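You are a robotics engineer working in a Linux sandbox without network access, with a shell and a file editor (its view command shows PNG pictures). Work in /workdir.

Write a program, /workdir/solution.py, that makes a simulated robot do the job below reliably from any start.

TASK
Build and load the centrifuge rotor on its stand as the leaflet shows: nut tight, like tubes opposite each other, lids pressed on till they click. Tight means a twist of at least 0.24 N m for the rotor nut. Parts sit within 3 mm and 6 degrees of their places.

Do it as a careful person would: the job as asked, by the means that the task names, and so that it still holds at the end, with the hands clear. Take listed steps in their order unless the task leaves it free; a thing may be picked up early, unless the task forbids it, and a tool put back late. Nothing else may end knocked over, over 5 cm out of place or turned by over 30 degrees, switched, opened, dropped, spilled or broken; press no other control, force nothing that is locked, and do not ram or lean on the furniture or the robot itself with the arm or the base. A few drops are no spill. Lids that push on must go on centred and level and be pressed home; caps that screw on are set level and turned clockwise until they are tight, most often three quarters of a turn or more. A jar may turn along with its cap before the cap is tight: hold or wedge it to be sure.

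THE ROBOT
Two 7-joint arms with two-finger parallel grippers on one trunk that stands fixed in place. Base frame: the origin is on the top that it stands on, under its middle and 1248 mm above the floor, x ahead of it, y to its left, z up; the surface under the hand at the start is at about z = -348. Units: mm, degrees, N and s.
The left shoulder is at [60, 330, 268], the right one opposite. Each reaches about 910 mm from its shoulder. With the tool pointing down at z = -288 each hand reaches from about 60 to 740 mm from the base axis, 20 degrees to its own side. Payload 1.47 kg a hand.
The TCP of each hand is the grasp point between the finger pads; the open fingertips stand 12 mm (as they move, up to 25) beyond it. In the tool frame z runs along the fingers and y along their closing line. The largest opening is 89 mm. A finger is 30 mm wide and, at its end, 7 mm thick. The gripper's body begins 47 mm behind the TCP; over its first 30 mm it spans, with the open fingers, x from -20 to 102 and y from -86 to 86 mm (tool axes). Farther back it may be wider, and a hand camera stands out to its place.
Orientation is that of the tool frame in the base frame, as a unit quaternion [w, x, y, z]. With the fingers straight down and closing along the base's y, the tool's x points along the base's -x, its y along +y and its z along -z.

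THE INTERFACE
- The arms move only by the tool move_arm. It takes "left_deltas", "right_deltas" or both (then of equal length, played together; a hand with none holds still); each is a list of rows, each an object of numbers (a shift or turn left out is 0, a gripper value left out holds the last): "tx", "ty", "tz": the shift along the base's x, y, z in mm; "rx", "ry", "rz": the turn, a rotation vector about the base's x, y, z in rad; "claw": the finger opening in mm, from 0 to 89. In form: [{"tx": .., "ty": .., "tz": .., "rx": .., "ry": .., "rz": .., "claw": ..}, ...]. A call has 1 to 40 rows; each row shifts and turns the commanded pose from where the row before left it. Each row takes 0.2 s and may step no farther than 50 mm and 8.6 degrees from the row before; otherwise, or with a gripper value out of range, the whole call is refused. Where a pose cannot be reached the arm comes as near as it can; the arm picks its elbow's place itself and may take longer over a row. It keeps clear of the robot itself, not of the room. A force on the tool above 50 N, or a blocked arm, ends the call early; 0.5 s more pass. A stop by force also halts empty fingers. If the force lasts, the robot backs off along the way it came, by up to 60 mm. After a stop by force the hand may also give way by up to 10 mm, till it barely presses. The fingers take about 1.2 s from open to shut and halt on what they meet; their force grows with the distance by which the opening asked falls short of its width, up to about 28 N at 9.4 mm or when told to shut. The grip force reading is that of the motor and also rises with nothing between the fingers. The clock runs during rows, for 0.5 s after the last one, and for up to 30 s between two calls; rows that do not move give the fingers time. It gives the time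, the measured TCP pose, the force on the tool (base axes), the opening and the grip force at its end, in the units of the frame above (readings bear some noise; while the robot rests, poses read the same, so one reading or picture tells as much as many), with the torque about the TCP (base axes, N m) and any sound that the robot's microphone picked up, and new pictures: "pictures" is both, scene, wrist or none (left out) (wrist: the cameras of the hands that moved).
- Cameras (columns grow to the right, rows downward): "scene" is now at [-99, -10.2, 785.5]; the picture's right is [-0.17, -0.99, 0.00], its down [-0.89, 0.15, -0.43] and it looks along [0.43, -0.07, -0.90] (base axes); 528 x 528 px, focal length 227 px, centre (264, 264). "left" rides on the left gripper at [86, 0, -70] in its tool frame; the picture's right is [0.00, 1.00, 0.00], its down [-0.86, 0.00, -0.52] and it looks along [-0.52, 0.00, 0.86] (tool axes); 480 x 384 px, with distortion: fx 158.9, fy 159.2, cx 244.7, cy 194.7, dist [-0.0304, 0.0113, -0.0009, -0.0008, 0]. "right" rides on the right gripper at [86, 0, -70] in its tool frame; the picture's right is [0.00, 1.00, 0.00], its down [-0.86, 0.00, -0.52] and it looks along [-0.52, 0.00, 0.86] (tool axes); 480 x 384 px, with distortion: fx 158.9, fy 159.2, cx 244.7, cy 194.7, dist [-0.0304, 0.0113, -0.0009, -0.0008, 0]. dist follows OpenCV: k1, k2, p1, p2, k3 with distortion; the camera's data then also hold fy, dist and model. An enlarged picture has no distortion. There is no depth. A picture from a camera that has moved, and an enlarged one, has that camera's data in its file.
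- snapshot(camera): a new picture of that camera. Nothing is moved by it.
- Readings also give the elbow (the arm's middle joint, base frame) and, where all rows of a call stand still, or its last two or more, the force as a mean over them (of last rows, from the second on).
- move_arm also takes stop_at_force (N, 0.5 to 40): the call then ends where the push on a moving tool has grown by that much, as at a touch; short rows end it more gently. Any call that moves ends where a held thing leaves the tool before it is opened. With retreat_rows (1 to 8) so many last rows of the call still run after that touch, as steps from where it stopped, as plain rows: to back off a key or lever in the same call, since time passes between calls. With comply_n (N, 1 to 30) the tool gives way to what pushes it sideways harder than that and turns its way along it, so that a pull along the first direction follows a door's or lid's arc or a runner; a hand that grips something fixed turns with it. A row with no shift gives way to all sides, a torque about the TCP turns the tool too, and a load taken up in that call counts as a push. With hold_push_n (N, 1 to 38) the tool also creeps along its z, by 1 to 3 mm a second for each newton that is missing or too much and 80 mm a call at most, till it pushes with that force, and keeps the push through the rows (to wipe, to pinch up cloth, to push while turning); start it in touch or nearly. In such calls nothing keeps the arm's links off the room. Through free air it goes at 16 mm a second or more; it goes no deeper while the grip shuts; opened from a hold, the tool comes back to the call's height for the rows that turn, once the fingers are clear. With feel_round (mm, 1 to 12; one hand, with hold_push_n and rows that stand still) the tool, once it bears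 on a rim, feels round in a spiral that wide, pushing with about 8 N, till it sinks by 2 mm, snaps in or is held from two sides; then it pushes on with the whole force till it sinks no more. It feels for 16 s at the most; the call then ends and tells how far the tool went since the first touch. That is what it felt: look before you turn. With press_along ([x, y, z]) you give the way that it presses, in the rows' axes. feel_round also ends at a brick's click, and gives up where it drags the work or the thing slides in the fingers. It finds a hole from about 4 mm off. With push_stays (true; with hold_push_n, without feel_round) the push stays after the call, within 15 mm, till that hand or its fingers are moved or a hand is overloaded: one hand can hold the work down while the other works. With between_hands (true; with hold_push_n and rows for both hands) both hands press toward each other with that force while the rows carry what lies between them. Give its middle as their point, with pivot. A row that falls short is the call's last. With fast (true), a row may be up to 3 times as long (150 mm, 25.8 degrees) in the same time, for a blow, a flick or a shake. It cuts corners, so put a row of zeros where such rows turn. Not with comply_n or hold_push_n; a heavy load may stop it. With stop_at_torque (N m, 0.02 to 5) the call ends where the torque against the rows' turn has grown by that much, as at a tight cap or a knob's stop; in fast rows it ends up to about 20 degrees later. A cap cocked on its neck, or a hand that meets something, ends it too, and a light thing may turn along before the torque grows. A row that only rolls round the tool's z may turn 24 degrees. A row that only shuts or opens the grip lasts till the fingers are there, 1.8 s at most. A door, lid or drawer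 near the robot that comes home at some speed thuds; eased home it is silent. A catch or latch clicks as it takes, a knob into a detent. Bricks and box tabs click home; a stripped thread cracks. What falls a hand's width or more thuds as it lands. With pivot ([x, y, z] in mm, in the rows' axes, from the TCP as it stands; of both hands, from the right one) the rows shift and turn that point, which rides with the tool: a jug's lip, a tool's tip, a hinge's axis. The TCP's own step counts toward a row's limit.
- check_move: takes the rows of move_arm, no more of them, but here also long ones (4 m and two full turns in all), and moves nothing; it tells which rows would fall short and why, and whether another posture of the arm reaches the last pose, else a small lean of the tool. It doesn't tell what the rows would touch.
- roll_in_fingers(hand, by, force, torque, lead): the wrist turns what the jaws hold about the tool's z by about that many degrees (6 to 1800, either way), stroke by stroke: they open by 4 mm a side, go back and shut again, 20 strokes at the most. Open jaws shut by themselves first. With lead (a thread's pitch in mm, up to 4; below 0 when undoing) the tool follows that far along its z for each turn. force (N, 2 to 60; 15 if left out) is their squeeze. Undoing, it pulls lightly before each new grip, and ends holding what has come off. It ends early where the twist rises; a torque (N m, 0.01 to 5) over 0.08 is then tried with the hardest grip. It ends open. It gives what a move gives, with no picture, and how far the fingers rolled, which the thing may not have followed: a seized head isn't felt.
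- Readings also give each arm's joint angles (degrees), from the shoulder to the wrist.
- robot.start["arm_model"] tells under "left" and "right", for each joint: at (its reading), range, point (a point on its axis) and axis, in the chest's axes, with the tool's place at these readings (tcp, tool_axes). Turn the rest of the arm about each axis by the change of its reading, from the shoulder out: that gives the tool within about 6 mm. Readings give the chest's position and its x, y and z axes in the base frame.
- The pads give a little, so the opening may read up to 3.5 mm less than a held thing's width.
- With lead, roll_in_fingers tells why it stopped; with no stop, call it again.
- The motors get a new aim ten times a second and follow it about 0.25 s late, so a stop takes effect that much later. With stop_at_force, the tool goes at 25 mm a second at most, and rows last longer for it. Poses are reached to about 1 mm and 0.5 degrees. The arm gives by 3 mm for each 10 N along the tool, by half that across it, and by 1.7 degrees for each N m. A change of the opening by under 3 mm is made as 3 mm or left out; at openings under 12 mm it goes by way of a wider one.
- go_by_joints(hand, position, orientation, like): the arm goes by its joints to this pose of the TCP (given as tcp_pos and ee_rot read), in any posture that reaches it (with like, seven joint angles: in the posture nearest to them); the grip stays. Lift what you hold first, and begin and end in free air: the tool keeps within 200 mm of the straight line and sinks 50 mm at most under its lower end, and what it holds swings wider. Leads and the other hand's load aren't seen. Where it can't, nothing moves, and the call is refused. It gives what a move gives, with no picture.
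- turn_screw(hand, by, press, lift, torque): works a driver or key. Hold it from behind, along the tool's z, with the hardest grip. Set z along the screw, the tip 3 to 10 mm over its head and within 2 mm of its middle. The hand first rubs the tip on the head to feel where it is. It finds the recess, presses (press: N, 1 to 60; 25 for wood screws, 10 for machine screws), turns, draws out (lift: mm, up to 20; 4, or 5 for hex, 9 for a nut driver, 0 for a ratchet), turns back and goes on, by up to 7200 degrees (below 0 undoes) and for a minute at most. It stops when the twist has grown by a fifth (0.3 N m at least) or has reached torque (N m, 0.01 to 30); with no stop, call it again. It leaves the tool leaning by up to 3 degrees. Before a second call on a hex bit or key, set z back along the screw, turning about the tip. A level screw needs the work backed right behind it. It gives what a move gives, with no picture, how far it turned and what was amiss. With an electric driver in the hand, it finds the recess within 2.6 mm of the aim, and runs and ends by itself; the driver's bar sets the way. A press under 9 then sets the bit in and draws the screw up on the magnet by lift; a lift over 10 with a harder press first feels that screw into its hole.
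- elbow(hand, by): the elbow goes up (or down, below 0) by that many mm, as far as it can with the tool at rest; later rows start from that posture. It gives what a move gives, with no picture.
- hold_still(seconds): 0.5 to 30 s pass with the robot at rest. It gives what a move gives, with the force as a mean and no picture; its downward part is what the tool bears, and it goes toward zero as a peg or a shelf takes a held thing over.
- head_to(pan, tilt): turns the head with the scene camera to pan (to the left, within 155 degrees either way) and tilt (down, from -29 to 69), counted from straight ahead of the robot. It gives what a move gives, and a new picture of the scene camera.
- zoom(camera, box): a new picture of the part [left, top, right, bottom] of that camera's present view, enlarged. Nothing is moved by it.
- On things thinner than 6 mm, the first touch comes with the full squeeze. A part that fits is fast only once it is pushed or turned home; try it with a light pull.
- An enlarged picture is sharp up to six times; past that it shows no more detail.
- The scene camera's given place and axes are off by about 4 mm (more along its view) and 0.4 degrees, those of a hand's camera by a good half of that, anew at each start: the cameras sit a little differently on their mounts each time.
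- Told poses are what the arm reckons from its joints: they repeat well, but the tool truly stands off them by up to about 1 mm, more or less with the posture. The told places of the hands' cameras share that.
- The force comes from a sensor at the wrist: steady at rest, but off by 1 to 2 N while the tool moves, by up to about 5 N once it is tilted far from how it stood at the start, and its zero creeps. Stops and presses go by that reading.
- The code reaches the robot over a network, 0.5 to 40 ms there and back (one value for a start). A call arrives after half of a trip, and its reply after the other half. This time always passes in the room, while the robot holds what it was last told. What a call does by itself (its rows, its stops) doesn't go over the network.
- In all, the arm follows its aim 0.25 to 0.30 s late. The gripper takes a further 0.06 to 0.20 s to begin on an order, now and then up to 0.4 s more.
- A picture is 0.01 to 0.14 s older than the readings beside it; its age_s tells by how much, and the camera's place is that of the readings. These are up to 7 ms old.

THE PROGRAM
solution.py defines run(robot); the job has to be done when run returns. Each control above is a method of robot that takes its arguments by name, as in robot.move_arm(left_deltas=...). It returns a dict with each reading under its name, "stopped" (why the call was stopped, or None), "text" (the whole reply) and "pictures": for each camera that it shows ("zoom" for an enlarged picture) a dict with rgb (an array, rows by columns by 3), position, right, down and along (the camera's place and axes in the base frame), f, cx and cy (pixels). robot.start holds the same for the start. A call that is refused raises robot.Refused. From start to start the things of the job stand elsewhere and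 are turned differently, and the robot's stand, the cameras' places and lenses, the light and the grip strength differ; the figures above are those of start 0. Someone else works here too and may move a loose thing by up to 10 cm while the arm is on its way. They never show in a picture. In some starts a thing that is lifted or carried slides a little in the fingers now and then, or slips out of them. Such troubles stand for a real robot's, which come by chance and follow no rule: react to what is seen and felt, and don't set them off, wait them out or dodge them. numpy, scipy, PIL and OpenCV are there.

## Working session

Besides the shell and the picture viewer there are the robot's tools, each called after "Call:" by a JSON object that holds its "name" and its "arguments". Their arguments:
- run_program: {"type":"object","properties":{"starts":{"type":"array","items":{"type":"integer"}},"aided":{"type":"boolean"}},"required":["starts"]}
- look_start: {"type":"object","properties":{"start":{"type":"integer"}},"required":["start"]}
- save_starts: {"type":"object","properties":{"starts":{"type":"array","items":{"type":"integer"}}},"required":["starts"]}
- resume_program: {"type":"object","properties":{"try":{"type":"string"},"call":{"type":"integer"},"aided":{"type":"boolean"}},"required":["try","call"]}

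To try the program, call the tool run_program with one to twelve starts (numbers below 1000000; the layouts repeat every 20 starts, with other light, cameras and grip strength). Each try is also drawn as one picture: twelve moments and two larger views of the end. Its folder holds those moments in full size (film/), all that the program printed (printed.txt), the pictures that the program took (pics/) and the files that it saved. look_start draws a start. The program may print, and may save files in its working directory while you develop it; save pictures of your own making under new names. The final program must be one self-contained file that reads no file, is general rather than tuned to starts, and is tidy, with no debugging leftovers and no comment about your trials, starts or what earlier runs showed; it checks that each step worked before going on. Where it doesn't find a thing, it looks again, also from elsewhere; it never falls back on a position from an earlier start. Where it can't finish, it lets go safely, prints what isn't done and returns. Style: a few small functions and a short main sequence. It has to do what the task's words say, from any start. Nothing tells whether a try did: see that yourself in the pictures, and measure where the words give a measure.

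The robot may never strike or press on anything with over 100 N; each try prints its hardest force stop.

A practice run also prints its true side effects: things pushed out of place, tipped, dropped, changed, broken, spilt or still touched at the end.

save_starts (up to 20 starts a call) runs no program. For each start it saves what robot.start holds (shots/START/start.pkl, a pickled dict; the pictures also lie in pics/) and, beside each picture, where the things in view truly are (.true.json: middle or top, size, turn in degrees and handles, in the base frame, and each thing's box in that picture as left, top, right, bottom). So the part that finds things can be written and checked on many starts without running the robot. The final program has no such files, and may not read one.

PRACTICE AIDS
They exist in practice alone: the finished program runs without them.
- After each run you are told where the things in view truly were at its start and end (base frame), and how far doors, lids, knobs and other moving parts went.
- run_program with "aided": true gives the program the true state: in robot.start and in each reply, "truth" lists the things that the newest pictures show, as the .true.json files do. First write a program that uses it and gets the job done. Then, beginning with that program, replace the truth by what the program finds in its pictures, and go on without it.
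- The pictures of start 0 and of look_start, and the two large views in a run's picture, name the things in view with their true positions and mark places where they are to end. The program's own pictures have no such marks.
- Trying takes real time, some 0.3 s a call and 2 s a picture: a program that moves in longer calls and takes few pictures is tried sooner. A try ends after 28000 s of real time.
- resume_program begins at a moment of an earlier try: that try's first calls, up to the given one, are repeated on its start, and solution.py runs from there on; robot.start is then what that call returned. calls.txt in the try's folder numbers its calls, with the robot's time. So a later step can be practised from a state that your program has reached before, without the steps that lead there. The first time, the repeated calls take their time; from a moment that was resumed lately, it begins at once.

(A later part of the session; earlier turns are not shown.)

```bash
cd /workdir && cat src/e_bench.py
```

```text
# ---------------------------------------------------------------- finding things

SHELF_RISE = 348
LEAFLET = [block((-100, depth), (-225, 225), (0, top)) for depth, top in ((127, 10), (87, 70), (47, 130))]
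STAND_VIEWS = ((0, 0, 190), (-85, 0, 210), (85, 0, 210), (40, -18, 200), (-40, 18, 230))


def stand_guesses(view, levels):
    guesses = [spot for level in levels for spot in view.spots(STAND, level)]
    return sorted(guesses, key=lambda spot: -spot.rating)


def find_stand(robot):
    """The stand as the head camera sees it, and the picture in which it was found."""
    pan, tilt = robot.start["head pan, tilt"]
    for aside in (0, 25, -25):
        reply = robot.head_to(pan=pan + aside, tilt=tilt) if aside else robot.start
        picture = reply["pictures"]["scene"]
        scene, tried = View(picture), []
        for guess in stand_guesses(scene, range(-500, 150, 50)):
            pixel = scene.project(guess.middle())
            if len(tried) < 6 and all(np.linalg.norm(pixel - other) > 20 for other in tried):
                tried.append(pixel)
                box = zoom_box(scene.pose, (scene.f, *scene.centre), scene.size, guess.middle(), 190)
                view = View(robot.zoom(camera="scene", box=box)["pictures"]["zoom"])
                for closer in stand_guesses(view, range(-500, 150, 25))[:3]:
                    pivot = at(view.pose, closer.pose[:3, 3])
                    pose = view.fit(STAND, closer.pose, (10, 10, 90, 0, 0, 0), pivot)
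                    stand = view.rated(STAND, view.fit(STAND, pose, (3, 3, 25, 0, 0, 0), pivot))
                    if stand.rating > 0.4:
                        return stand.pose, scene
    raise Defeat("the stand is not to be seen")


def find_room(scene, stand):
    """Finds the shelf's edge: the step from shade to light on the way from the stand to the shelf."""
    x, y, bench = stand[:3, 3]
    free_side = 1 if bench < -SHELF_RISE / 2 else -1
    xs, ys = x - free_side * np.arange(100, 480, 2), y + np.arange(-300, 300, 4)
    strip = np.dstack([*np.meshgrid(xs, ys), np.full((len(ys), len(xs)), bench + SHELF_RISE)])
    light = np.log(sample(scene.tone, scene.project(strip)).mean(2) + 12)
    edge = xs[1 + (light[:, 2:] - light[:, :-2]).clip(-0.06, 0.06).mean(0).argmax()]
    columns = [(60, 330, 55, 330), (60, -330, 55, 330), (0, 0, 45, 900)]
    return Room(bench, edge, free_side, bench + SHELF_RISE + 3, columns)


def refind(arm, shape, pose):
    """Looks from well above for a big part that may have been moved a little."""
    view = arm.inspect(pose[:3, 3] + 50 * Z, 200, 330, (0, 45, -45, 90, -90, 180))
    spots = [spot for spot in view.spots(shape, pose[2, 3]) if apart(spot.pose, pose) < 150]
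    seen = [view.settle(shape, view.fit(shape, spot.pose, (15, 15, 25, 0, 0, 0)) if shape is STAND else spot.pose)
            for spot in spots]
    if not any(part.rating > LIKELY for part in seen):
        raise Setback(f"the {shape.name} is not where it was")
    return aligned(max(seen, key=lambda part: part.rating).pose, pose, shape.symmetry)


def stand_edges(views, stand):
    """The stand's turn, and for each good view its edge points with their pixels, normals and trust."""
    places = [view.fit(STAND, stand, (9, 9, 9, 0, 0, 0)) for view in views]
    yaw = max(range(-45, 45, 3), key=lambda a: sum(v.support(STAND, p @ turn(Z, a))[0] for v, p in zip(views, places)))
    matches = []
    for view, place in zip(views, places):
        pose = view.fit(STAND, place @ turn(Z, yaw), (3, 3, 3, 0.4, 0.4, 3))
        points, pixels, normals = view.edges(STAND, pose)
        offsets, trust = view.offsets(pixels, normals)
        if view.support(STAND, pose)[0] > LIKELY:
            matches.append((view, apply(inverse(pose), points), pixels + offsets[:, None] * normals, normals, trust))
    return yaw, matches


def calibrate(arm, stand):
    """Finds the stand as this arm reckons, and how the hand camera really sits, from several sides."""
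    stand, views = refind(arm, STAND, stand), []
    for yaw, lean, distance in STAND_VIEWS:
        with suppress(Setback):
            views.append(arm.inspect(stand[:3, 3] + 80 * Z, 65, distance, yaw + np.array([0, 20, -20, 180]), lean))
    yaw, matches = stand_edges(views, stand)
    if len(matches) < 3:
        raise Setback(f"the {arm.side} hand camera doesn't see the stand well")

    def solution(values):
        return twist(values[:6]), shift(*values[6:9]) @ stand @ turn(Z, yaw + values[9])

    def misfit(values):
        correction, pose = solution(values)
        errors = [values / (3, 3, 3, 0.3, 0.3, 0.3, 9, 9, 9, 5)]
        for view, points, pixels, normals, trust in matches:
            view.pose = view.told @ correction
            errors.append(trust * ((view.project(apply(pose, points)) - pixels) * normals).sum(1))
        return np.concatenate(errors)

    rough = least_squares(misfit, np.zeros(10), loss="soft_l1").x
    arm.correction, arm.stand = solution(least_squares(misfit, rough, loss="cauchy").x)


class Workplace:
    """The two arms and what they have seen on the bench."""

    def __init__(self, robot):
        self.arms = [Arm(robot, side) for side in ("left", "right")]
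        self.loose, self.built, self.rack, self.snags, self.tried, self.sites = [], [], [], [], [], []
        self.stand, self.scene = find_stand(robot)
        self.room, self.active = find_room(self.scene, self.stand), self.arms[0]
        for arm in self.arms:
            arm.room = self.room

    def take_bearings(self):
        """Calibrates the arms till both agree on where the stand is."""
        for _ in range(6):
            unsure = [arm for arm in self.arms if arm.stand is None or apart(arm.stand, self.stand) > 6]
            if not unsure:
                return
            with suppress(Setback):
                calibrate(self.use(unsure[0]), self.stand)
                self.stand = unsure[0].stand
                vars(self.room).update(vars(find_room(self.scene, self.stand)))
        raise Defeat("the hand cameras don't see the stand well")

    def refind_rotor(self, arm):
        """Follows the stand to where it has been moved."""
        marker = self.built[0] if self.built else Step(STAND)
        pose = arm.stand @ marker.seat
        moved = at(seen := refind(arm, marker.shape, pose), [*seen[:2, 3], pose[2, 3]]) @ inverse(pose)
        for owner in (self, *self.arms):
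            owner.stand = moved @ owner.stand

    def use(self, arm):
        """Parks the other arm and returns this one."""
        for other in self.arms:
            if other is not arm:
                other.park()
        self.active = arm
        return arm

    def missing(self, shape):
        """How many parts of the shape are not on the rotor yet."""
        return KIT[shape] - sum(step.shape is shape for step in self.built)

    def known(self, *shapes):
        """The likeliest loose parts of the shapes."""
        ranked = sorted(self.loose, key=lambda part: -part.rating)
        return [part for shape in shapes for part in [p for p in ranked if p.shape is shape][:self.missing(shape)]]

    def near(self, part, reach=30):
        return [other for other in self.loose if np.linalg.norm(other.middle() - part.middle()) < reach]

    def forget(self, parts):
        self.loose = [part for part in self.loose if part not in parts]

    def take(self, part):
        """Strikes a part off the list, along with any surplus of its kind that could pass for it later."""
        self.forget([part])
        others = self.known(part.shape)[:self.missing(part.shape) - 1]
        self.forget([other for other in self.loose if other.shape is part.shape and other not in others])

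    def standing_spots(self, view, shape, tilt=0):
        spots = view.spots(shape, self.room.bench + RACK_FLOOR * (shape is SLIM_TUBE), tilt)
        return [spot for spot in spots if apart(spot.pose, self.stand) > 95 and self.room.in_the_open(spot)]

    def weed(self, view):
        """Forgets the parts that a picture shows to be gone."""
        view.blockers += self.fixtures()
        self.forget([part for part in self.loose if view.refutes(part, self.loose)])

    def observe(self, view):
        """Brings the list of loose parts up to date with a picture."""
        self.weed(view)
        spots = [spot for shape in KIT if self.missing(shape) for spot in self.standing_spots(view, shape)]
        kept = [part for part in self.loose if part.tilt()]
        for part in sorted((view.settle(spot.shape, spot.pose) for spot in spots), key=lambda part: -part.rating):
            bar = SURE if part.shape is BUCKET else LIKELY
            if part.rating > bar and not any(view.covers(other, part) for other in kept):
                kept.append(part)
                if all(rival.rating < part.rating for rival in self.near(part)):
                    self.forget(self.near(part))
                    self.loose.append(part)
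        tubes = [part.pose[:2, 3] for part in self.known(SLIM_TUBE) if not part.tilt()]
        if len(tubes) == 2:
            along_rack = tubes[0] + np.linspace(-0.6, 1.6, 12)[:, None] * (tubes[1] - tubes[0])
            self.rack = [(x, y, 28, self.room.bench + 60) for x, y in along_rack]

    def site(self, depth, side):
        """The point on the bench that lies that far from the shelf's edge and to the left of the stand."""
        return np.array([self.room.edge + self.room.free_side * depth, self.stand[1, 3] + side, self.room.bench])

    def scan(self, site):
        """A wide picture of the bench round a point, taken with the nearer hand."""
        arm = self.use(self.arms[int(site[1] < self.stand[1, 3])])
        return arm.inspect(site + 50 * Z, 230, 350, arm.sign * np.array([0, 45, -45, 90, -90, 180]), 15, (0, -75))

    def survey(self):
        """Looks over the bench on both sides of the stand."""
        for sign, depth, side in product((-1, 1), (460, 230), (170, 440)):
            with suppress(Setback):
                self.observe(self.scan(self.site(depth, sign * side)))
        self.sites = [self.stand[:3, 3], *(part.pose[:3, 3] for part in self.known(*KIT))]

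    def screen(self, view):
        """Leaves out of a picture what is hidden by the fixtures and the known parts."""
        view.blockers += [*self.fixtures(), *((part.pose, part.shape.bulk) for part in self.known(*KIT))]

    def plausible(self, view, part):
        """Whether a sighting is in the open and isn't just a known part seen again."""
        return self.room.in_the_open(part) and not any(view.covers(other, part) for other in self.known(*KIT))

    def suspects(self, view, shape):
        """What may be a part of the shape that isn't known yet, standing or fallen, likeliest first."""
        self.weed(view)
        self.screen(view)
        view.blockers.append((at(turn(Z, self.room.outward), self.site(0, 0)), LEAFLET))
        spots = self.standing_spots(view, shape)
        if shape is not YOKE:
            spots += self.standing_spots(view, shape, 180) + view.lying_spots(shape, self.room.bench)
        spots = [spot for spot in spots if self.plausible(view, spot)]
        for spot in spots:
            spot.rating = max(view.settle(shape, end, 16).rating for end in spot.ends())
        return sorted((spot for spot in spots if spot.rating > 0.4 * LIKELY), key=lambda spot: -spot.rating)

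    def examine(self, suspect):
        """Looks at a suspect from both ends, and notes how it rests if it is really there."""
        arm, shape, views, trials = self.active, suspect.shape, [], []
        for end in (0, 180):
            turns = bearing(suspect.pose[:3, 2]) + end - self.room.outward + np.array([0, 20, -20, 45, -45, 90, -90])
            with suppress(Setback):
                views.append(arm.inspect(suspect.middle(), shape.height / 2 + 50, 300, turns, -10))
                self.screen(views[-1])
        for view, end, (rise, trust) in product(views, suspect.ends(), ((0, 1), (15, 0.8))):
            pose = view.settle(shape, end, 20, rise).pose
            fits = [fit for other in views if self.plausible(other, fit := other.settle(shape, pose, 3))]
            if sum(fit.rating for fit in fits) > LIKELY * len(views):
                best = likeliest(fits)
                trials.append(Part(shape, best.pose, best.rating, trust * sum(fit.evidence for fit in fits)))
        if trials:
            self.forget(self.near(likeliest(trials)))
            self.loose.append(likeliest(trials))

    def search(self, shape):
        """Looks farther and farther round the hand's place till no part of the shape is unaccounted for."""
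        here, examined = np.array([*self.active.pose[:2, 3], self.room.bench]), []
        sites = [self.site(*where) for where in product((130, 300, 470), (-540, -330, -120, 120, 330, 540))]
        for site in [here, *sorted(sites, key=lambda site: np.linalg.norm(site - here))]:
            if len(self.known(shape)) == self.missing(shape):
                break
            with suppress(Setback):
                suspects = self.suspects(self.scan(site), shape)
                for suspect in [s for s in suspects if all(np.linalg.norm(s.pose - o.pose) > 12 for o in examined)][:2]:
                    if len(self.known(shape)) < self.missing(shape):
                        examined.append(suspect)
                        self.examine(suspect)
        if not self.known(shape):
            raise Defeat(f"no {shape.name} is to be seen")

    def fixtures(self, but=None):
        """Poses and solids of the robot's columns and of what is on the rotor."""
        columns = [(shift(x, y), [cylinder(radius, 0, top)]) for x, y, radius, top in self.room.columns]
        return columns + [(self.stand @ step.seat, step.shape.solids) for step in self.built if step is not but]

    def furnishings(self):
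        """Posts where the rack and the leaning leaflet may be, and where putting down has failed."""
        return self.rack + self.snags + [(*self.site(slab[3] - 22, side)[:2], 22, self.room.bench + slab[5] + 40)
                                         for slab in LEAFLET for side in range(-240, 241, 30)]

    def obstacles(self, but=()):
        """Posts that cover the rotor and the loose parts, but for some."""
        parts = [Part(STAND, self.stand), *(Part(step.shape, self.stand @ step.seat) for step in self.built)]
        return [post for part in parts + self.known(*KIT) if part not in but for post in part.posts()]

    def free_spots(self, near):
        """Roomy places on the bench, between those where parts stood, and how much each is disliked."""
        spots = np.array([0.43 * (a + b) + 0.14 * self.sites[0] for a, b in combinations(self.sites, 2)])
        spots[:, 2] = self.room.bench
        room = self.room.gaps(spots[:, None], 0, self.obstacles() + self.furnishings() + self.room.columns).min(0)
        dislike = ((120 - room).clip(0) / 20) ** 2 + np.linalg.norm(spots - near[:3, 3], axis=1) / 150
        best = np.argsort(dislike)[:16]
        return spots[best], dislike[best]
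```

```bash
cd /workdir && cat src/a_geometry.py src/b_view.py
```

```text
"""Builds and loads the swing-out centrifuge rotor: yoke, nut, buckets, adapters, tubes, lids.

Every part is found by fitting its shape to the edges in camera pictures. It is picked up, measured in the
fingers, lowered into its seat till it bears, and looked at again before the next one is fetched. A part that
was moved or has fallen is searched for, and stood up again if need be.

Lengths are in mm. Poses are 4 x 4 matrices in the base frame. A part's frame has its origin in
the middle of the part's foot and its z along the part's axis.
"""
from contextlib import suppress
from dataclasses import dataclass
from functools import cache
from itertools import combinations, pairwise, product

import cv2
import numpy as np
from scipy.ndimage import gaussian_filter, gaussian_filter1d, maximum_filter, maximum_filter1d, minimum_filter
from scipy.optimize import least_squares
from scipy.sparse.csgraph import dijkstra
from scipy.spatial.transform import Rotation

X, Y, Z = np.eye(3)
inverse = np.linalg.inv


class Setback(Exception):
    """A step did not work out; it may be tried again."""


class Defeat(Exception):
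    """The job can't be finished."""


# ---------------------------------------------------------------- poses

def frame(rotation=np.eye(3), position=(0, 0, 0)):
    pose = np.eye(4)
    pose[:3, :3], pose[:3, 3] = rotation, position
    return pose


def shift(x=0, y=0, z=0):
    return frame(position=(x, y, z))


def turn(axis, degrees):
    return frame(Rotation.from_rotvec(np.asarray(axis) * degrees, degrees=True).as_matrix())


def twist(values):
    """The pose made of a shift (three values) and a rotation vector in degrees (three more)."""
    return frame(Rotation.from_rotvec(values[3:], degrees=True).as_matrix(), values[:3])


def pointing_down(yaw, lean=0):
    """Tool axes with the camera toward `yaw`, leaning about the closing line."""
    return turn(Z, yaw) @ turn(X, 180) @ turn(Y, lean)


def apply(pose, points):
    return np.asarray(points, float) @ pose[:3, :3].T + pose[:3, 3]


def at(pose, position):
    return frame(pose[:3, :3], position)


def unit(vectors):
    return vectors / (np.linalg.norm(vectors, axis=-1, keepdims=True) + 1e-12)


def angle(a, b):
    return np.degrees(np.arccos(np.clip(a @ b, -1, 1)))


def bearing(direction):
    return np.degrees(np.arctan2(direction[1], direction[0]))


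def apart(a, b):
    """Distance between two poses as seen from above."""
    return np.linalg.norm(a[:2, 3] - b[:2, 3])


def aligned(goal, pose, symmetry=0):
    """`goal`, turned about its axis as near to `pose` as the symmetry allows."""
    local = inverse(goal) @ pose
    yaw = np.degrees(np.arctan2(local[1, 0] - local[0, 1], local[0, 0] + local[1, 1]))
    return goal @ turn(Z, round(yaw / symmetry) * symmetry if symmetry else yaw)


# ---------------------------------------------------------------- the parts' shapes

def cylinder(radius, foot, top):
    return np.array([-radius, -radius, foot, radius, radius, top, 1.0])


def block(xs, ys, zs):
    return np.array([min(xs), min(ys), min(zs), max(xs), max(ys), max(zs), 0.0])


def yoke_solids():
    """A square plate with a hub, and four forks whose prongs have a notch for the buckets' trunnions."""
    prongs = [((s * a, s * b), (t * 26.5, t * 35), (0, top))
              for s in (-1, 1) for t in (-1, 1) for a, b, top in ((36, 65.5, 16), (65.5, 77.5, 8), (77.5, 87, 16))]
    return [block((-36, 36), (-36, 36), (0, 16)), cylinder(18, 16, 28),
            *(block(x, y, z) for x, y, z in prongs), *(block(y, x, z) for x, y, z in prongs)]


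def finger_solids(opening):
    """The fingers and the gripper's body, in the tool frame."""
    tip, pad = finger_reach(opening), opening / 2
    fingers = [block((-17, 17), (s * (pad - 1), s * (pad + thick)), (-50, tip - back))
               for s in (-1, 1) for thick, back in ((9, -1), (17, 8), (48, 38))]
    return [*fingers, block((-30, 30), (-55, 55), (-150, -46))]


@dataclass(eq=False)
class Shape:
    """A kind of part: what it looks like and how it is held.

    `rings` are further edges, `cones` pairs of circles that bound a cone and `paint` circles of the
    part's colour; each circle is given as (radius, height).
    `hold` is the height of the fingertips in a grip and `width` the opening there. `waist` is the
    height at which it is taken when it has fallen over.
    """
    name: str
    height: float
    radius: float
    solids: list
    clear: list = ()
    rings: list = ()
    cones: list = ()
    colour: str = ""
    paint: list = ()
    symmetry: float = 0
    width: float = 0
    hold: float = 0
    waist: float = 0
    bore: float = 0

    @property
    def bulk(self):
        return [*self.solids, *self.clear]

    def resting(self, tilt):
        """Its pose on the plane z = 0, tipped toward x by 0, 90 or 180 degrees, with its middle over the origin."""
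        return shift(z=self.radius if tilt == 90 else self.height / 2) @ turn(Y, tilt) @ shift(z=-self.height / 2)


STAND = Shape("stand", 128, 85, [cylinder(85, 0, 12.7), cylinder(16, 13, 84), block((-7, 7), (-7, 7), (84, 104)),
                                 cylinder(4, 110, 126.7)],
              rings=[(3, 128)], colour="dark", paint=[(70, 13)], symmetry=90)
YOKE = Shape("yoke", 28, 94, yoke_solids(), colour="dark", paint=[(33, 16), (14, 28)], symmetry=90, width=72, hold=3)
NUT = Shape("nut", 20, 17, [cylinder(17, 4, 20), cylinder(11.2, 0, 4)], rings=[(4.2, 20), (5.1, 0)],
            colour="red", paint=[(14, 20), (17, 12)], width=34, hold=4, waist=21)
BUCKET = Shape("bucket", 88, 24, [cylinder(24, 3, 88), *(block((-4, 4), (24 * s, 36 * s), (64, 72)) for s in (-1, 1))],
               rings=[(20.7, 87.5), (21, 0)],
               colour="dark", paint=[(18, 87.7)], symmetry=180, width=48, hold=74.5, waist=32)
SLIM_ADAPTER = Shape("slim adapter", 96, 20, [cylinder(20, 1.5, 96)], rings=[(10.2, 96), (8.7, 94.5), (18.6, 0)],
                     colour="blue", paint=[(17, 96), (20, 70), (20, 20)], width=40, hold=86.5, waist=68, bore=8.7)
WIDE_ADAPTER = Shape("wide adapter", 96, 20, [cylinder(20, 1.5, 96)], rings=[(16.2, 96), (14.7, 94.5), (18.6, 0)],
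                     colour="yellow", paint=[(18, 96), (20, 70), (20, 20)], width=40, hold=86.5, waist=68, bore=14.7)
SLIM_TUBE = Shape("slim tube", 119, 11, [cylinder(11, 108.5, 117.7)], clear=[cylinder(8, 17, 108)],
                  rings=[(10, 119), (7.2, 81)], cones=[((3, 0), (8, 17))],
                  colour="blue", paint=[(9, 119), (3, 119), (11, 113)], width=22, hold=103, waist=113)
WIDE_TUBE = Shape("wide tube", 115, 17, [cylinder(17, 104.3, 113.7)], clear=[cylinder(14, 0.8, 104)], rings=[(16, 115)],
                  colour="yellow", paint=[(15, 115), (6, 115), (17, 109)], width=34, hold=99, waist=109)
LID = Shape("lid", 53, 27, [cylinder(27, 0, 8.8)], clear=[cylinder(25.5, 8.8, 50)], rings=[(22.4, 8.8), (23, 53)],
            colour="teal", paint=[(27, 5)], width=51, hold=28, waist=36)
KIT = {YOKE: 1, NUT: 1, BUCKET: 4, SLIM_ADAPTER: 2, WIDE_ADAPTER: 2, SLIM_TUBE: 2, WIDE_TUBE: 2, LID: 4}
LIKELY, SURE = 0.25, 0.35
RACK_FLOOR = 5
CELL = 1.6


@dataclass(eq=False)
class Part:
    """A shape at a pose, and how well a picture bore it out: as a share, and weighed by the edges in view."""
    shape: Shape
    pose: np.ndarray
    rating: float = 0
    evidence: float = 0

    def middle(self):
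        return apply(self.pose, self.shape.height / 2 * Z)

    def ends(self):
        """Its pose, and that with top and foot swapped."""
        return [self.pose] + [self.pose @ shift(z=self.shape.height) @ turn(Y, 180)] * (self.shape is not YOKE)

    def tilt(self):
        """0 if it stands upright, 90 if it lies on its side and 180 if it stands on its head."""
        return 90 * round(angle(self.pose[:3, 2], Z) / 90)

    def posts(self):
        """Upright cylinders (x, y, radius, top) that cover the part."""
        found, slant = [], np.hypot(*self.pose[:2, 2])
        for solid in self.shape.bulk:
            middle, half = (solid[3:5] + solid[:2]) / 2, (solid[3:5] - solid[:2]) / 2
            radius = half[0] if solid[6] else np.hypot(*half)
            for height in np.linspace(solid[5], solid[2], 5):
                x, y, z = apply(self.pose, [*middle, height])
                found.append((x, y, radius, z + radius * slant))
        return found[::5] if self.pose[2, 2] > 0.99 else found


def likeliest(parts):
    return max(parts, key=lambda part: part.evidence)


def line(start, end, spacing=3):
    """Points along a line, each followed by the line's direction."""
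    start, end = np.array(start, float), np.array(end, float)
    count = int(np.linalg.norm(end - start) / spacing) + 1
    points = start + (np.arange(count)[:, None] + 0.5) / count * (end - start)
    return np.hstack([points, np.tile(unit(end - start), (count, 1))])


def ring(radius, height):
    """Points round a circle about z, each followed by the circle's direction there."""
    a = np.linspace(0, 2 * np.pi, int(np.clip(2.5 * radius, 20, 100)), endpoint=False)
    return np.column_stack([radius * np.cos(a), radius * np.sin(a), height + 0 * a, -np.sin(a), np.cos(a), 0 * a])


@cache
def creases(shape):
    """Points (and directions) along the edges that don't depend on where the shape is seen from."""
    found = [ring(*r) for r in shape.rings]
    for solid in shape.bulk:
        if solid[6]:
            found += [ring(solid[3], solid[2]), ring(solid[3], solid[5])]
        else:
            corners = list(product(*solid[:6].reshape(2, 3).T))
            found += [line(corners[i], corners[i | bit], 4) for i in range(8) for bit in (1, 2, 4) if not i & bit]
    return np.vstack(found)


def outline(shape, eye):
    """The edges of a shape that can be seen from `eye`, in the shape's frame."""
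    found, distance = [creases(shape)], np.hypot(*eye[:2])
    cylinders = [((solid[3], solid[2]), (solid[3], solid[5])) for solid in shape.bulk if solid[6]]
    for (r0, z0), (r1, z1) in [*cylinders, *shape.cones]:
        radius = r0 + (r1 - r0) * (eye[2] - z0) / (z1 - z0)
        if distance > abs(radius):
            for a in np.radians(bearing(eye)) + np.arccos(radius / distance) * np.array([-1, 1]):
                found.append(line((r0 * np.cos(a), r0 * np.sin(a), z0), (r1 * np.cos(a), r1 * np.sin(a), z1)))
    edges = np.vstack(found)
    return edges[~hidden(edges[:, :3], eye, shape.solids)]


def paint_facing(shape, eye):
    points = np.vstack([ring(*circle)[:, :3] for circle in shape.paint])
    return points[~hidden(points, eye, shape.solids)]


@cache
def footprints(shape, yaw):
    """Top views of the shape as it lies on its side: of all of it, and of its coloured body."""
    reach, back = int((shape.height / 2 + 28) / CELL), inverse(turn(Z, yaw) @ shape.resting(90))
    grid = np.pad(CELL * np.mgrid[-reach:reach + 1, -reach:reach + 1].T, ((0, 0), (0, 0), (0, 1)))
    covered = [hidden(apply(back, grid.reshape(-1, 3)), apply(back, 1e4 * Z), solids).reshape(grid.shape[:2])
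               for solids in (shape.bulk, shape.solids)]
    return [gaussian_filter(cover / cover.sum(), 2).astype(np.float32) for cover in covered]


def hidden(points, eye, solids):
    """Which points have one of the solids between them and the eye."""
    if not len(solids):
        return np.zeros(len(points), bool)
    solids, way = np.array(solids)[:, None], unit(eye - points) + 1e-9
    a, b = (solids[..., :3] - points) / way, (solids[..., 3:6] - points) / way
    enter, leave = np.minimum(a, b).max(2).clip(0), np.maximum(a, b).min(2)
    flat = (way[:, :2] ** 2).sum(1)
    nearest = -(points[:, :2] * way[:, :2]).sum(1) / flat
    half = np.sqrt((nearest ** 2 - ((points[:, :2] ** 2).sum(1) - solids[..., 3] ** 2) / flat).clip(0))
    half = np.where(solids[..., 6], half, np.inf)
    return (np.minimum(leave, nearest + half) - np.maximum(enter, nearest - half) > 1).any(0)


# ---------------------------------------------------------------- pictures

def camera_pose(picture):
    return frame(np.column_stack([picture[name] for name in ("right", "down", "along")]), picture["position"])


def zoom_box(camera, lens, size, point, radius):
    """The part of a camera's view that shows what lies within `radius` of the point."""
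    (f, cx, cy), (x, y, z) = lens, apply(inverse(camera), point)
    half = np.array(size) / size[1] * np.clip(f * radius / z, size[1] / 12, size[1] / 2)
    middle = np.clip([cx + f * x / z, cy + f * y / z], half, size - half)
    return [*(middle - half).tolist(), *(middle + half).tolist()]


def sample(image, pixels):
    pixels = pixels.astype(np.float32)
    return cv2.remap(image, pixels[..., 0], pixels[..., 1], cv2.INTER_LINEAR, borderMode=cv2.BORDER_REPLICATE)


def ramp(value, none, full):
    return ((value - none) / (full - none)).clip(0, 1)


def colour_maps(tone):
    """How far each pixel has each of the parts' colours, taking the picture's bright half as white."""
    light = tone.mean(2)
    r, g, b = np.moveaxis(tone - np.median(tone[light > np.median(light)], axis=0), 2, 0)
    grey = ramp(np.abs(b - g), 0.3, 0.2) * ramp(np.abs(r - g), 0.35, 0.25)
    return {"red": ramp(r - g, 0.25, 0.45) * ramp(g - b, 0.45, 0.3), "blue": ramp(b - g, 0.22, 0.36),
            "yellow": ramp(g - b, 0.35, 0.55), "teal": ramp(g - r - np.abs(b - g), 0.04, 0.16),
            "dark": ramp(g, -0.35, -0.7) * grey}


class View:
    """An undistorted picture, its camera, and the solids known to stand in the line of sight."""

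    def __init__(self, picture, correction=np.eye(4)):
        self.told = camera_pose(picture)
        self.pose = self.told @ correction
        self.f, self.centre = picture["f"], np.array([picture["cx"], picture["cy"]]) - 0.5
        self.size = np.array(picture["rgb"].shape[1::-1])
        self.tone = cv2.GaussianBlur(picture["rgb"].astype(np.float32), (0, 0), 0.8)
        steps = np.linalg.norm(self.tone[:, 2:] - self.tone[:, :-2], axis=2) / 2
        self.noise = max(0.45, 1.3 * np.median(steps))
        self.colours, self.blockers = colour_maps(np.log(self.tone + 12)), []

    def project(self, points):
        local = apply(inverse(self.pose), points)
        return self.centre + self.f * local[..., :2] / local[..., 2:].clip(1)

    def within(self, pixels):
        return ((pixels > 3) & (pixels < self.size - 4)).all(-1)

    def shows(self, points):
        """Which points are in the picture and not behind a blocker."""
        seen = self.within(self.project(points))
        for pose, solids in self.blockers:
            back = inverse(pose)
            seen &= ~hidden(apply(back, points), apply(back, self.pose[:3, 3]), solids)
        return seen

    def edges(self, shape, pose):
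        """The visible edge points of a shape at a pose, their pixels and the edges' normals there."""
        eye = apply(inverse(pose), self.pose[:3, 3])
        edges = outline(shape, eye)
        edges = edges[self.shows(apply(pose, edges[:, :3]))]
        points = apply(pose, edges[:, :3])
        pixels = self.project(points)
        along = self.project(apply(pose, edges[:, :3] + 0.1 * edges[:, 3:])) - pixels
        return points, pixels, unit(along[:, ::-1] * [1, -1])

    def contrast(self, pixels, normals, reach):
        """Edge strength at each pixel offset from -reach to reach along the normals."""
        lines = pixels[:, None] + np.arange(-reach - 1, reach + 2)[:, None] * normals[:, None]
        along = (normals[:, ::-1] * [1, -1])[:, None]
        tone = sum(sample(self.tone, lines + k * along) for k in (-2, 0, 2)) / 3
        return np.linalg.norm(tone[:, 2:] - tone[:, :-2], axis=2) / 2

    def ridges(self, pixels, normals, reach):
        """As `contrast`, but from 0 to 1 and only where the strength peaks."""
        strength = self.contrast(pixels, normals, reach + 3)
        peak = (strength[:, 3:-3] - (strength[:, :-6] + strength[:, 6:]) / 4 - 0.5 * self.noise).clip(0)
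        sharpness = (strength / maximum_filter1d(strength + 1e-9, 3))[:, 3:-3]
        return peak / (peak + 1.5 * self.noise) * sharpness ** 2

    def offsets(self, pixels, normals):
        """How far along the normals the nearest real edges lie, and how much to trust each."""
        strength = self.contrast(pixels, normals, 3)
        before, here, after = strength[:, :-2], strength[:, 1:-1], strength[:, 2:]
        trust = ((here >= before) & (here > after)) * (1 - 1.5 * self.noise / (here + 1e-9)).clip(0)
        fine = np.arange(-2, 3) + (after - before) / (4 * here - 2 * before - 2 * after).clip(1e-9)
        best = np.arange(len(pixels)), (trust / (1 + fine ** 2)).argmax(1)
        return fine[best].clip(-3, 3), trust[best]

    def support(self, shape, pose):
        """The share of a shape's visible edges that the picture bears out, and their number."""
        _, pixels, normals = self.edges(shape, pose)
        if len(pixels) < 12:
            return 0, 0
        offsets, trust = self.offsets(pixels, normals)
        return (trust * np.exp(-offsets ** 2 / 2)).mean(), len(pixels)

    def fit(self, shape, pose, spread, pivot=None):
        """Moves a shape onto its edges in the picture.

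        `spread` bounds the search: three shifts and three turns, in the axes of the frame `pivot`.
        """
        pivot = shift(*pose[:3, 3]) if pivot is None else pivot
        spread, moved = np.array(spread, float), np.zeros(6)

        def placed(values):
            return pivot @ twist(values * spread) @ inverse(pivot) @ pose

        for scale in (1, 0.3, 0, 0, 0):
            now = placed(moved)
            points, pixels, normals = self.edges(shape, now)
            if len(points) < 12:
                break
            nudged = [apply(placed(moved + nudge) @ inverse(now), points) for nudge in 0.01 * np.eye(6)]
            rates = np.array([((self.project(p) - pixels) * normals).sum(1) / 0.01 for p in nudged])
            if scale:
                moved += scale * self.search(pixels, normals, scale * rates)
            else:
                offsets, trust = self.offsets(pixels, normals)
                weighted = rates * trust / (1 + (offsets / 0.7) ** 2)
                moved += np.linalg.solve(weighted @ rates.T + 4 * np.eye(6), weighted @ offsets - 4 * moved)
        return placed(moved)

    def search(self, pixels, normals, rates):
        """The mix of motions (each from -1 to 1) that brings the most points onto edges."""
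        reach = int(min(np.linalg.norm(rates, axis=0).max() * 1.3, 90)) + 3
        ridges, rows = self.ridges(pixels, normals, reach), np.arange(len(pixels))
        random = np.random.default_rng(0)
        best, width = np.zeros((1, 6)), 1
        for slack in (1 + reach // 14, 1 + reach // 28, 1, 0):
            eased = gaussian_filter1d(maximum_filter1d(ridges, 2 * slack + 1), 0.5 + slack / 2)
            tries = np.vstack([best, best[np.arange(1500) % len(best)] + random.uniform(-width, width, (1500, 6))])
            tries *= np.abs(rates).max(1) > 1e-6
            scores = eased[rows, (tries @ rates + reach + 0.5).astype(int).clip(0, 2 * reach)].mean(1)
            best, width = tries[np.argsort(0.02 * (tries ** 2).sum(1) - scores)[:20]], width * 0.3
        return best[0]

    def painted(self, shape, pose):
        """The share of a shape's paint that has its colour in the picture; less if much is out of sight."""
        points = apply(pose, paint_facing(shape, apply(inverse(pose), self.pose[:3, 3])))
        if not len(points):
            return 0.7
        seen = self.shows(points)
        shares = sample(self.colours[shape.colour], self.project(points)[None])[0]
        return (shares * seen).sum() / max(seen.sum(), 0.8 * len(points))

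    def ground(self, z, cell):
        """A square grid of points at that z, in the middle of the view."""
        depth = (z - self.pose[2, 3]) / self.pose[2, 2]
        grid = cell * np.mgrid[-200:200, -200:200].T + apply(self.pose, depth * Z)[:2]
        return np.dstack([grid, np.full(grid.shape[:2], z)])

    def spots(self, shape, foot, tilt=0):
        """Places where the colours suggest that the shape stands on that z, best first."""
        (radius, height), rest = shape.paint[0], shift(z=foot) @ shape.resting(tilt)
        z = apply(rest, height * Z)[2]
        cell = max(radius / 8, (z - self.pose[2, 3]) / self.pose[2, 2] * self.size[0] / self.f / 500)
        ground = self.ground(z, cell)
        pixels = self.project(ground)
        colour = sample(self.colours[shape.colour], pixels) * self.within(pixels)
        distance = np.hypot(*np.mgrid[-20:21, -20:21])
        inner, outer = (np.abs(distance - r / cell) < 0.8 for r in (radius, 1.4 * radius + 4))
        match = cv2.filter2D(colour, -1, inner / inner.sum() - outer / outer.sum())
        peaks = (match > (0.1 if shape is LID else 0.35)) & (match == maximum_filter(match, 9))
        order = np.argsort(-match[peaks] * self.shows(ground[peaks]))[:KIT.get(shape, 1) + 3]
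        return [Part(shape, shift(*place[:2]) @ rest, rating)
                for place, rating in zip(ground[peaks][order], match[peaks][order])]

    def lying_spots(self, shape, bench):
        """Places where its colour, and streaks of light and shade along it, suggest that the shape lies on its side."""
        ground, eye = self.ground(bench + shape.radius, CELL), self.pose[:3, 3]
        pixels, behind = self.project(ground), eye + (ground - eye) * (eye[2] - bench) / (eye[2] - ground[0, 0, 2])
        seen = minimum_filter(self.shows(behind.reshape(-1, 3)).reshape(ground.shape[:2]), 9)
        down, across = np.gradient(sample(self.tone, pixels), axis=(0, 1))
        grain = ((down - 1j * across) ** 2).sum(2)
        grain = seen * grain / (np.abs(grain) + 12 * self.noise ** 2)
        colour = seen * sample(self.colours[shape.colour], pixels)
        yaws, matches = np.arange(0, 360, 10), []
        for yaw in yaws:
            whole, body = footprints(shape, yaw)
            streaks = cv2.filter2D((grain * np.exp(-2j * np.radians(yaw))).real, -1, whole)
            patch = cv2.filter2D(colour, -1, body - gaussian_filter(body, 8)).clip(0)
            matches.append(streaks if shape is BUCKET else patch * (0.3 + streaks))
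        match, best = np.max(matches, 0), yaws[np.argmax(matches, 0)]
        peaks = seen & (match > 0.01) & (match == maximum_filter(match, 15))
        return [Part(shape, shift(*place[:2], bench) @ turn(Z, yaw) @ shape.resting(90))
                for _, yaw, *place in sorted(zip(-match[peaks], best[peaks], *ground[peaks].T))[:4]]

    def bore_match(self, shape, pose):
        """From 1 to -1: whether the end that a lying adapter shows has a dark bore just if it is its top."""
        eye = apply(inverse(pose), self.pose[:3, 3])
        end, sign = (shape.height, 1) if eye[2] > shape.height / 2 else (0, -1)
        if not shape.bore or Part(shape, pose).tilt() != 90 or angle(unit(eye - end * Z), sign * Z) > 81:
            return 0
        inner, outer = (apply(pose, ring(radius, end)[:, :3]) for radius in (shape.bore / 2, shape.radius - 2.5))
        middle, rim = (np.median(sample(self.tone, self.project(points)[None]).sum(2)) for points in (inner, outer))
        return sign * (2 * ramp(middle / rim, 0.92, 0.72) - 1) * self.shows(inner).mean()

    def rated(self, shape, pose):
        share, count = self.support(shape, pose)
        rating = share * self.painted(shape, pose)
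        return Part(shape, pose, rating, (rating - 0.15) * count * (1 + self.bore_match(shape, pose) / 2))

    def settle(self, shape, pose, reach=7, rise=0):
        """The best fit of a resting shape within `reach` of a pose, whichever way it is turned about its axis.

        With `rise` it may rest that much higher, or askew, as on top of another thing.
        """
        if shape is YOKE:
            spread = 7, 7, 1 + rise, rise / 2, rise / 2, 10
            return likeliest(self.rated(shape, self.fit(shape, pose @ turn(Z, a), spread)) for a in range(0, 90, 15))
        lying = Part(shape, pose).tilt() == 90
        pivot = at(turn(Z, bearing(pose[:3, 2])), Part(shape, pose).middle())
        turns = (0, 1.5 + rise, 9) if lying else (rise / 2, rise / 2, 0)
        part = self.rated(shape, self.fit(shape, pose, (reach, reach, 1 + rise, *turns), pivot))
        if shape.symmetry and part.rating > 0.4 * LIKELY:
            part = likeliest(self.rated(shape, part.pose @ turn(Z, a)) for a in np.arange(0, shape.symmetry, 2.5))
            pivot = part.pose @ shift(z=shape.height / 2)
            return self.rated(shape, self.fit(shape, part.pose, (1, 1, 1, 0, 0, 2), pivot))
        return part

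    def covers(self, part, other):
        """Whether `other` appears where the picture is already explained by `part`."""
        eye, back = self.pose[:3, 3], inverse(part.pose)
        beyond = eye + 3 * (apply(other.pose, other.shape.paint[0][1] * Z) - eye)
        return (part.shape.colour == other.shape.colour
                and hidden(apply(back, [beyond]), apply(back, eye), part.shape.solids)[0])

    def refutes(self, part, others):
        """Whether the picture has a clear view of the part's place and shows no such part there."""
        eye, paint = self.pose[:3, 3], apply(part.pose, ring(*part.shape.paint[0])[:, :3])
        if not self.shows(paint).all() or part.shape is LID and angle(unit(eye - part.middle()), Z) < 25:
            return False
        for other in others:
            back = inverse(other.pose)
            if other is not part and hidden(apply(back, paint), apply(back, eye), other.shape.solids).any():
                return False
        return self.rated(part.shape, self.fit(part.shape, part.pose, (5, 5, 1, 0, 0, 4))).rating < 0.6 * LIKELY
```

```bash
cd /workdir; cat lg.py; cat mk.sh; ls dev; ls runs/029_start125 | head; python3 lg.py 029_start125 285 345
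```

```text
"""lg.py rundir [from [to]] : compact log (poses as x,y,z/tilt@bearing)"""
import sys,re,numpy as np
from scipy.spatial.transform import Rotation as R
def short(m):
    v=[float(x) for x in m.group(1).split()]
    if len(v)!=6: return m.group(0)
    M=R.from_rotvec(v[3:],degrees=True).as_matrix(); t=np.degrees(np.arccos(np.clip(M[2,2],-1,1)))
    return '%.0f,%.0f,%.0f'%tuple(v[:3])+('' if t<2 else '/%.0f'%t+('' if t>178 else '@%.0f'%np.degrees(np.arctan2(M[1,2],M[0,2]))))
lo,hi=(list(map(int,sys.argv[2:4]))+[0,99999][len(sys.argv[2:4]):])
n=0
for l in open('runs/'+sys.argv[1]+'/log.txt'):
    m=re.match(r'#(\d+)',l)
    if m: n=int(m.group(1))
    if not lo<=n<=hi or 'refused go_by' in l or l.startswith('   <') or re.match(r'#\d+ (find_stand|refind|survey|fetch)',l): continue
    l=re.sub(r'\[([-\d\. ]+)\]',short,l.rstrip())
    l=re.sub(r'<[a-z ]+ (?=-?\d)','<',l).replace('( ','(').replace(' ())',')').replace('-> None','').replace('  ',' ')
    print(l[:170])
#!/bin/bash
# mk.sh [rundir step] : dev build, optionally resuming
cd /workdir
if [ -n "$1" ]; then echo "_RESUME=('$1',$2,${3:-99})" > dev/resume.py; python3 -c "import pickle;print('resume call',pickle.load(open('$1/state$2.pkl','rb'))['n'])"; else echo "" > dev/resume.py; fi
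python3 build.py dev/rec.py dev/resume.py dev/trace.py $EXTRA && python3 -c "import solution"
collect.py
droptest.py
exp1.py
inject.py
ondrop.py
probe.py
rec.py
resume.py
trace.py
under.py
calls.txt
film
film.png
log.txt
pics
printed.txt
rec.pkl
solution.py
state.txt
state0.pkl
#295 approach (right <273,-447,-349 r0.76> 0,0,97/180) -> <273,-446,-349 r0.68>
#306 look_at_held (right) <-5,0,100/178@1 r0.59>
#307 measure (right [yoke] (5 5 0.70)) -> <385,33,-265 r0.56> nominal 385,34,-264
#312  move_arm: the right tool went since the first touch: [-9.5, 1.9, -2.6]
#312 lower_into_seat (right [bucket] 313,33,-319) -> short 5.0
#317 measure (right [bucket] (4 4 6)) -> <307,33,-315 r0.21> nominal 313,33,-319
#324 measure (right [bucket] (4 4 6)) -> <316,34,-323 r0.19> nominal 313,33,-319
#330 measure (right [bucket] (4 4 6)) -> <309,34,-316 r0.17> nominal 313,33,-319
#330 !! the bucket doesn't sit in its place
#341 suspects ( bucket) -> (<281,23,-260/180 r0.47> <189,-8,-348 r0.34> <119,419,-260/180 r0.32> <116,387,-324/90@0 r0.27>)
```

```bash
cd /workdir && grep -n -i "force" runs/029_start125/calls.txt | grep -i -v "stop_at_force" | head -20; echo; grep -n "stopped" runs/029_start125/state.txt | head -5; head -c 1500 runs/029_start125/state.txt
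```

```text
1 zoom find_stand None None None None None None None None None
2 go_by_joints  2.6 [515.2, 381.2, 120.2] 88.8 0.0 [-0.2, 0.2, -0.1] [526.8, -323.5, 63.8] 88.8 0.0 [0.0, 0.0, -0.5]
3 go_by_joints  4.8 [515.0, 381.7, 120.2] 88.8 0.1 [-0.2, 0.1, 0.0] [382.4, -500.1, 28.4] 88.8 0.0 [0.2, 0.1, 0.3]
4 move_arm  6.4 [515.0, 381.7, 120.2] 88.8 0.0 [-0.4, 0.2, 0.0] [381.6, -499.8, 28.4] 88.8 0.0 [-0.1, 0.4, -0.4]
5 go_by_joints refind 8.1 [397.8, 242.8, -8.6] 88.8 0.1 [-0.5, -0.3, 0.2] [380.6, -500.0, 28.6] 88.8 0.1 [-0.2, 0.3, -0.2]
6 go_by_joints refind 9.5 [392.2, 248.0, -2.7] 88.8 0.0 [-0.5, 0.1, -0.1] [380.7, -499.8, 28.5] 88.8 0.0 [-0.3, 0.4, -0.3]
7 go_by_joints refind 11.1 [444.7, 119.8, -14.4] 88.8 0.2 [-0.3, -0.1, -0.1] [380.6, -500.1, 28.6] 88.8 0.1 [-0.3, 0.4, -0.3]
8 go_by_joints refind 12.6 [443.4, -22.1, -41.6] 88.8 0.0 [-0.5, -0.1, -0.4] [380.5, -500.1, 28.6] 88.8 0.1 [-0.3, 0.4, -0.3]
9 go_by_joints refind 13.5 [443.4, -22.4, -88.8] 88.8 0.0 [-0.5, 0.6, 0.0] [380.7, -499.8, 28.6] 88.8 0.0 [-0.3, 0.3, -0.3]
10 move_arm refind 14.3 [443.3, -22.3, -89.9] 88.8 0.1 [-0.5, 0.2, -0.1] [380.7, -499.8, 28.6] 88.8 0.1 [-0.2, 0.3, -0.3]
11 zoom refind None None None None None None None None None
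12 go_by_joints calibrate 15.5 [443.3, -22.4, -41.4] 88.8 0.2 [-0.4, 0.1, -0.1] [380.7, -499.8, 28.5] 88.8 0.1 [-0.1, 0.4, -0.2]
13 go_by_joints calibrate 17.0 [392.3, 34.8, -41.8] 88.8 0.0 [-0.1, 0.2, 0.0] [380.7, -499.7, 28.6] 88.8 0.1 [-0.1, 0.5, -0.3]
14 go_by_joints calibrate 18.0 [
```

```bash
cd /workdir && python3 lg.py 029_start125 345 1700 | grep -v "suspects\|measure\|look_at_held" | cut -c1-200 | head -120; cat runs/029_start125/printed.txt | tail -30 | cut -c1-250
```

```text
#355 examine (<281,23,-260/180 r0.47>) ()
#369 examine (<189,-8,-348 r0.34>) ()
#392 examine (<233,150,-348 r0.28>) ()
#406 examine (<245,148,-348 r0.22>) ()
#425 examine (<282,21,-348 r0.49>) ()
#440 examine (<432,445,-260/180 r0.27>) (<376,454,-343 r0.71>)
#458 !! the right arm finds no way to [ 77. -110. -133.]
#458 examine (<178,-111,-348 r0.38>) ()
#473 examine (<234,-66,-348 r0.31>) ()
#492 examine (<267,42,-260/180 r0.50>) ()
#506 examine (<281,56,-348 r0.48>) ()
#529 examine (<478,37,-324/90@110 r0.22>) ()
#544 examine (<466,81,-324/90@-90 r0.21>) (<529,8,-348 r0.64>)
#567 examine (<468,649,-348 r0.27>) ()
#575 !! the left arm finds no way to [ 75. 402. -132.]
#575 examine (<175,402,-348 r0.24>) ()
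#594 !! the left hand was stopped: stopped in row 1 (left hand): the force on the tool passed its limit at 74 N (the readings are from after the stop); the commanded pose
#594 examine (<212,437,-348 r0.30>) (<264,453,-343 r0.44>)
#601 !! the left arm finds no way to [ 37. 439. -132.]
#601 examine (<137,439,-260/180 r0.28>) ()
#609 !! the right arm finds no way to [ 894. -310. -133.]
#615 examine (<793,-309,-260/180 r0.28>) ()
#632 examine (<482,187,-324/90@70 r0.25>) ()
#649 !! the right arm finds no way to [ -0. -211. -133.]
#649 examine (<101,-212,-348 r0.14>) ()
#657 !! the right arm finds no way to [ 61. -294. -133.]
#657 examine (<162,-296,-348 r0.12>) ()
#677 examine (<420,-61,-348 r0.32>) (<413,-51,-254/179 r0.49>)
#693 approach (right <211,-231,-348 r0.61> 0,0,101/160@135) -> <211,-231,-348 r0.64>
#712 lower_into_seat (right [bucket] 313,34,-319) -> short 93.2
#722 lower_into_seat (right [bucket] 314,34,-319) -> short 92.9
#732 lower_into_seat (right [bucket] 313,34,-319) -> short 93.0
#732 !! the bucket doesn't go in
#742 put_down (right 419,-218,-348 ) 
#755 approach (right <419,-218,-348 r1.00> 0,0,97/180) -> <419,-217,-349 r0.74>
#767 lower_into_seat (right [bucket] 313,33,-319) -> short 94.8
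#777 lower_into_seat (right [bucket] 314,33,-319) -> short 92.9
#787 lower_into_seat (right [bucket] 313,34,-319) -> short 92.4
#787 !! the bucket doesn't go in
#797 put_down (right 399,-183,-348 ) 
#817 examine (<293,62,-348 r0.41>) ()
#825 !! the right arm finds no way to [ 77. -101. -133.]
#825 examine (<178,-102,-348 r0.37>) ()
#843 examine (<270,38,-260/180 r0.49>) ()
#857 examine (<288,49,-348 r0.49>) ()
#877 examine (<440,-67,-348 r0.31>) (<418,-48,-261/180 r0.53>)
#889 approach (right <399,-183,-348 r1.00> 0,0,97/180) -> <398,-182,-348 r0.69>
#901 lower_into_seat (right [bucket] 313,33,-319) -> short 93.2
#911 lower_into_seat (right [bucket] 313,33,-319) -> short 92.2
#921 lower_into_seat (right [bucket] 313,33,-319) -> short 92.3
#921 !! the bucket doesn't go in
#931 put_down (right 399,-183,-348 ) 
#952 examine (<290,64,-348 r0.45>) ()
#966 examine (<278,72,-260/180 r0.44>) ()
#986 examine (<286,52,-348 r0.49>) ()
#1000 examine (<271,40,-260/180 r0.48>) ()
#1020 examine (<294,52,-324/90@-70 r0.34>) ()
#1035 examine (<441,-68,-348 r0.29>) ()
#1058 examine (<186,-1,-348 r0.35>) ()
#1066 !! the right arm finds no way to [ 78. -110. -133.]
#1066 examine (<179,-111,-348 r0.34>) ()
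#1089 examine (<217,-79,-348 r0.32>) ()
#1103 examine (<327,-77,-348 r0.22>) ()
#1121 examine (<487,-8,-324/90@-130 r0.27>) ()
#1121 !! the right arm finds no way to [ 894. -312. -133.]
#1129 examine (<793,-311,-260/180 r0.26>) ()
#1148 examine (<481,62,-324/90@-100 r0.29>) (<529,8,-348 r0.64>)
#1163 examine (<455,-71,-324/90@70 r0.18>) ()
#1173 !! the right arm finds no way to [ 58. -467. -133.]
#1173 examine (<159,-468,-348 r0.10>) ()
#1195 examine (<288,20,-260/180 r0.54>) ()
#1209 examine (<286,18,-348 r0.50>) ()
#1234 examine (<183,-296,-324/90@130 r0.15>) ()
#1260 examine (<229,152,-348 r0.31>) ()
#1274 examine (<222,-17,-348 r0.23>) ()
#1296 examine (<775,-546,-324/90@-100 r0.27>) ()
#1313 examine (<443,-236,-324/90@70 r0.17>) (<399,-183,-348 r1.00>)
#1335 examine (<479,36,-324/90@110 r0.26>) ()
#1350 examine (<439,135,-324/90@-60 r0.22>) ()
#1362 !! the left arm finds no way to [ 43. 450. -132.]
#1362 examine (<144,450,-260/180 r0.36>) ()
#1376 !! the left hand doesn't reach [ 212. 537. -132.]
#1376 examine (<212,437,-348 r0.32>) (<264,453,-343 r0.44>)
#1393 !! the left arm finds no way to [ 81. 408. -132.]
#1393 examine (<181,408,-348 r0.27>) ()
#1408 examine (<250,426,-324/90@0 r0.27>) (<264,453,-343 r0.44>)
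#1428 examine (<466,87,-324/90@-80 r0.27>) (<529,8,-348 r0.64>)
#1443 examine (<343,422,-324/90@0 r0.26>) (<376,454,-343 r0.71>)
#1453 !! the left arm finds no way to [ 23. 470. -132.]
#1453 examine (<124,470,-260/180 r0.37>) ()
#1466  move_arm: stopped in row 1 (left hand): the force on the tool passed its limit at 69 N (the readings are from after the stop); the commanded pose is now the measur
#1466 !! the left hand was stopped: stopped in row 1 (left hand): the force on the tool passed its limit at 69 N (the readings are from after the stop); the commanded pos
#1466 examine (<209,485,-348 r0.29>) (<264,453,-343 r0.44>)
#1483 !! the left arm finds no way to [ 33. 480. -132.]
#1483 examine (<133,480,-260/180 r0.36>) ()
#1495 !! the left arm was stopped on its way: stopped (left hand): the force on the tool passed its limit at 71 N (the readings are from after the stop); the commanded po
#1495 examine (<188,446,-348 r0.30>) ()
#1512 examine (<448,455,-260/180 r0.27>) ()
#1527 examine (<453,391,-324/90@80 r0.25>) ()
#1540 approach (left <399,-183,-348 r1.00> 0,0,97/180) -> <399,-182,-348 r0.34>
#1553 lower_into_seat (left [bucket] 313,34,-319) -> short 92.9
#1563 lower_into_seat (left [bucket] 313,35,-319) -> short 92.0
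#1573 lower_into_seat (left [bucket] 313,34,-319) -> short 92.2
#1573 !! the bucket doesn't go in
#1584 put_down (left 399,-183,-348 ) 
Traceback (most recent call last):
 File "solution.py", line 1628, in run
  try: _run(_R[0])
     ~~~~^^^^^^^
 File "solution.py", line 1529, in run
  complete(place, step)
  ~~~~~~~~^^^^^^^^^^^^^
 File "solution.py", line 1614, in complete
  return _complete(place,step)
 File "solution.py", line 1513, in complete
  deliver(place, step)
  ~~~~~~~^^^^^^^^^^^^^
 File "solution.py", line 1432, in deliver
  place.search(step.shape)
  ~~~~~~~~~~~~^^^^^^^^^^^^
CRASH RuntimeError('dev cap')
calls 1601 real 3623 cpu 752
```

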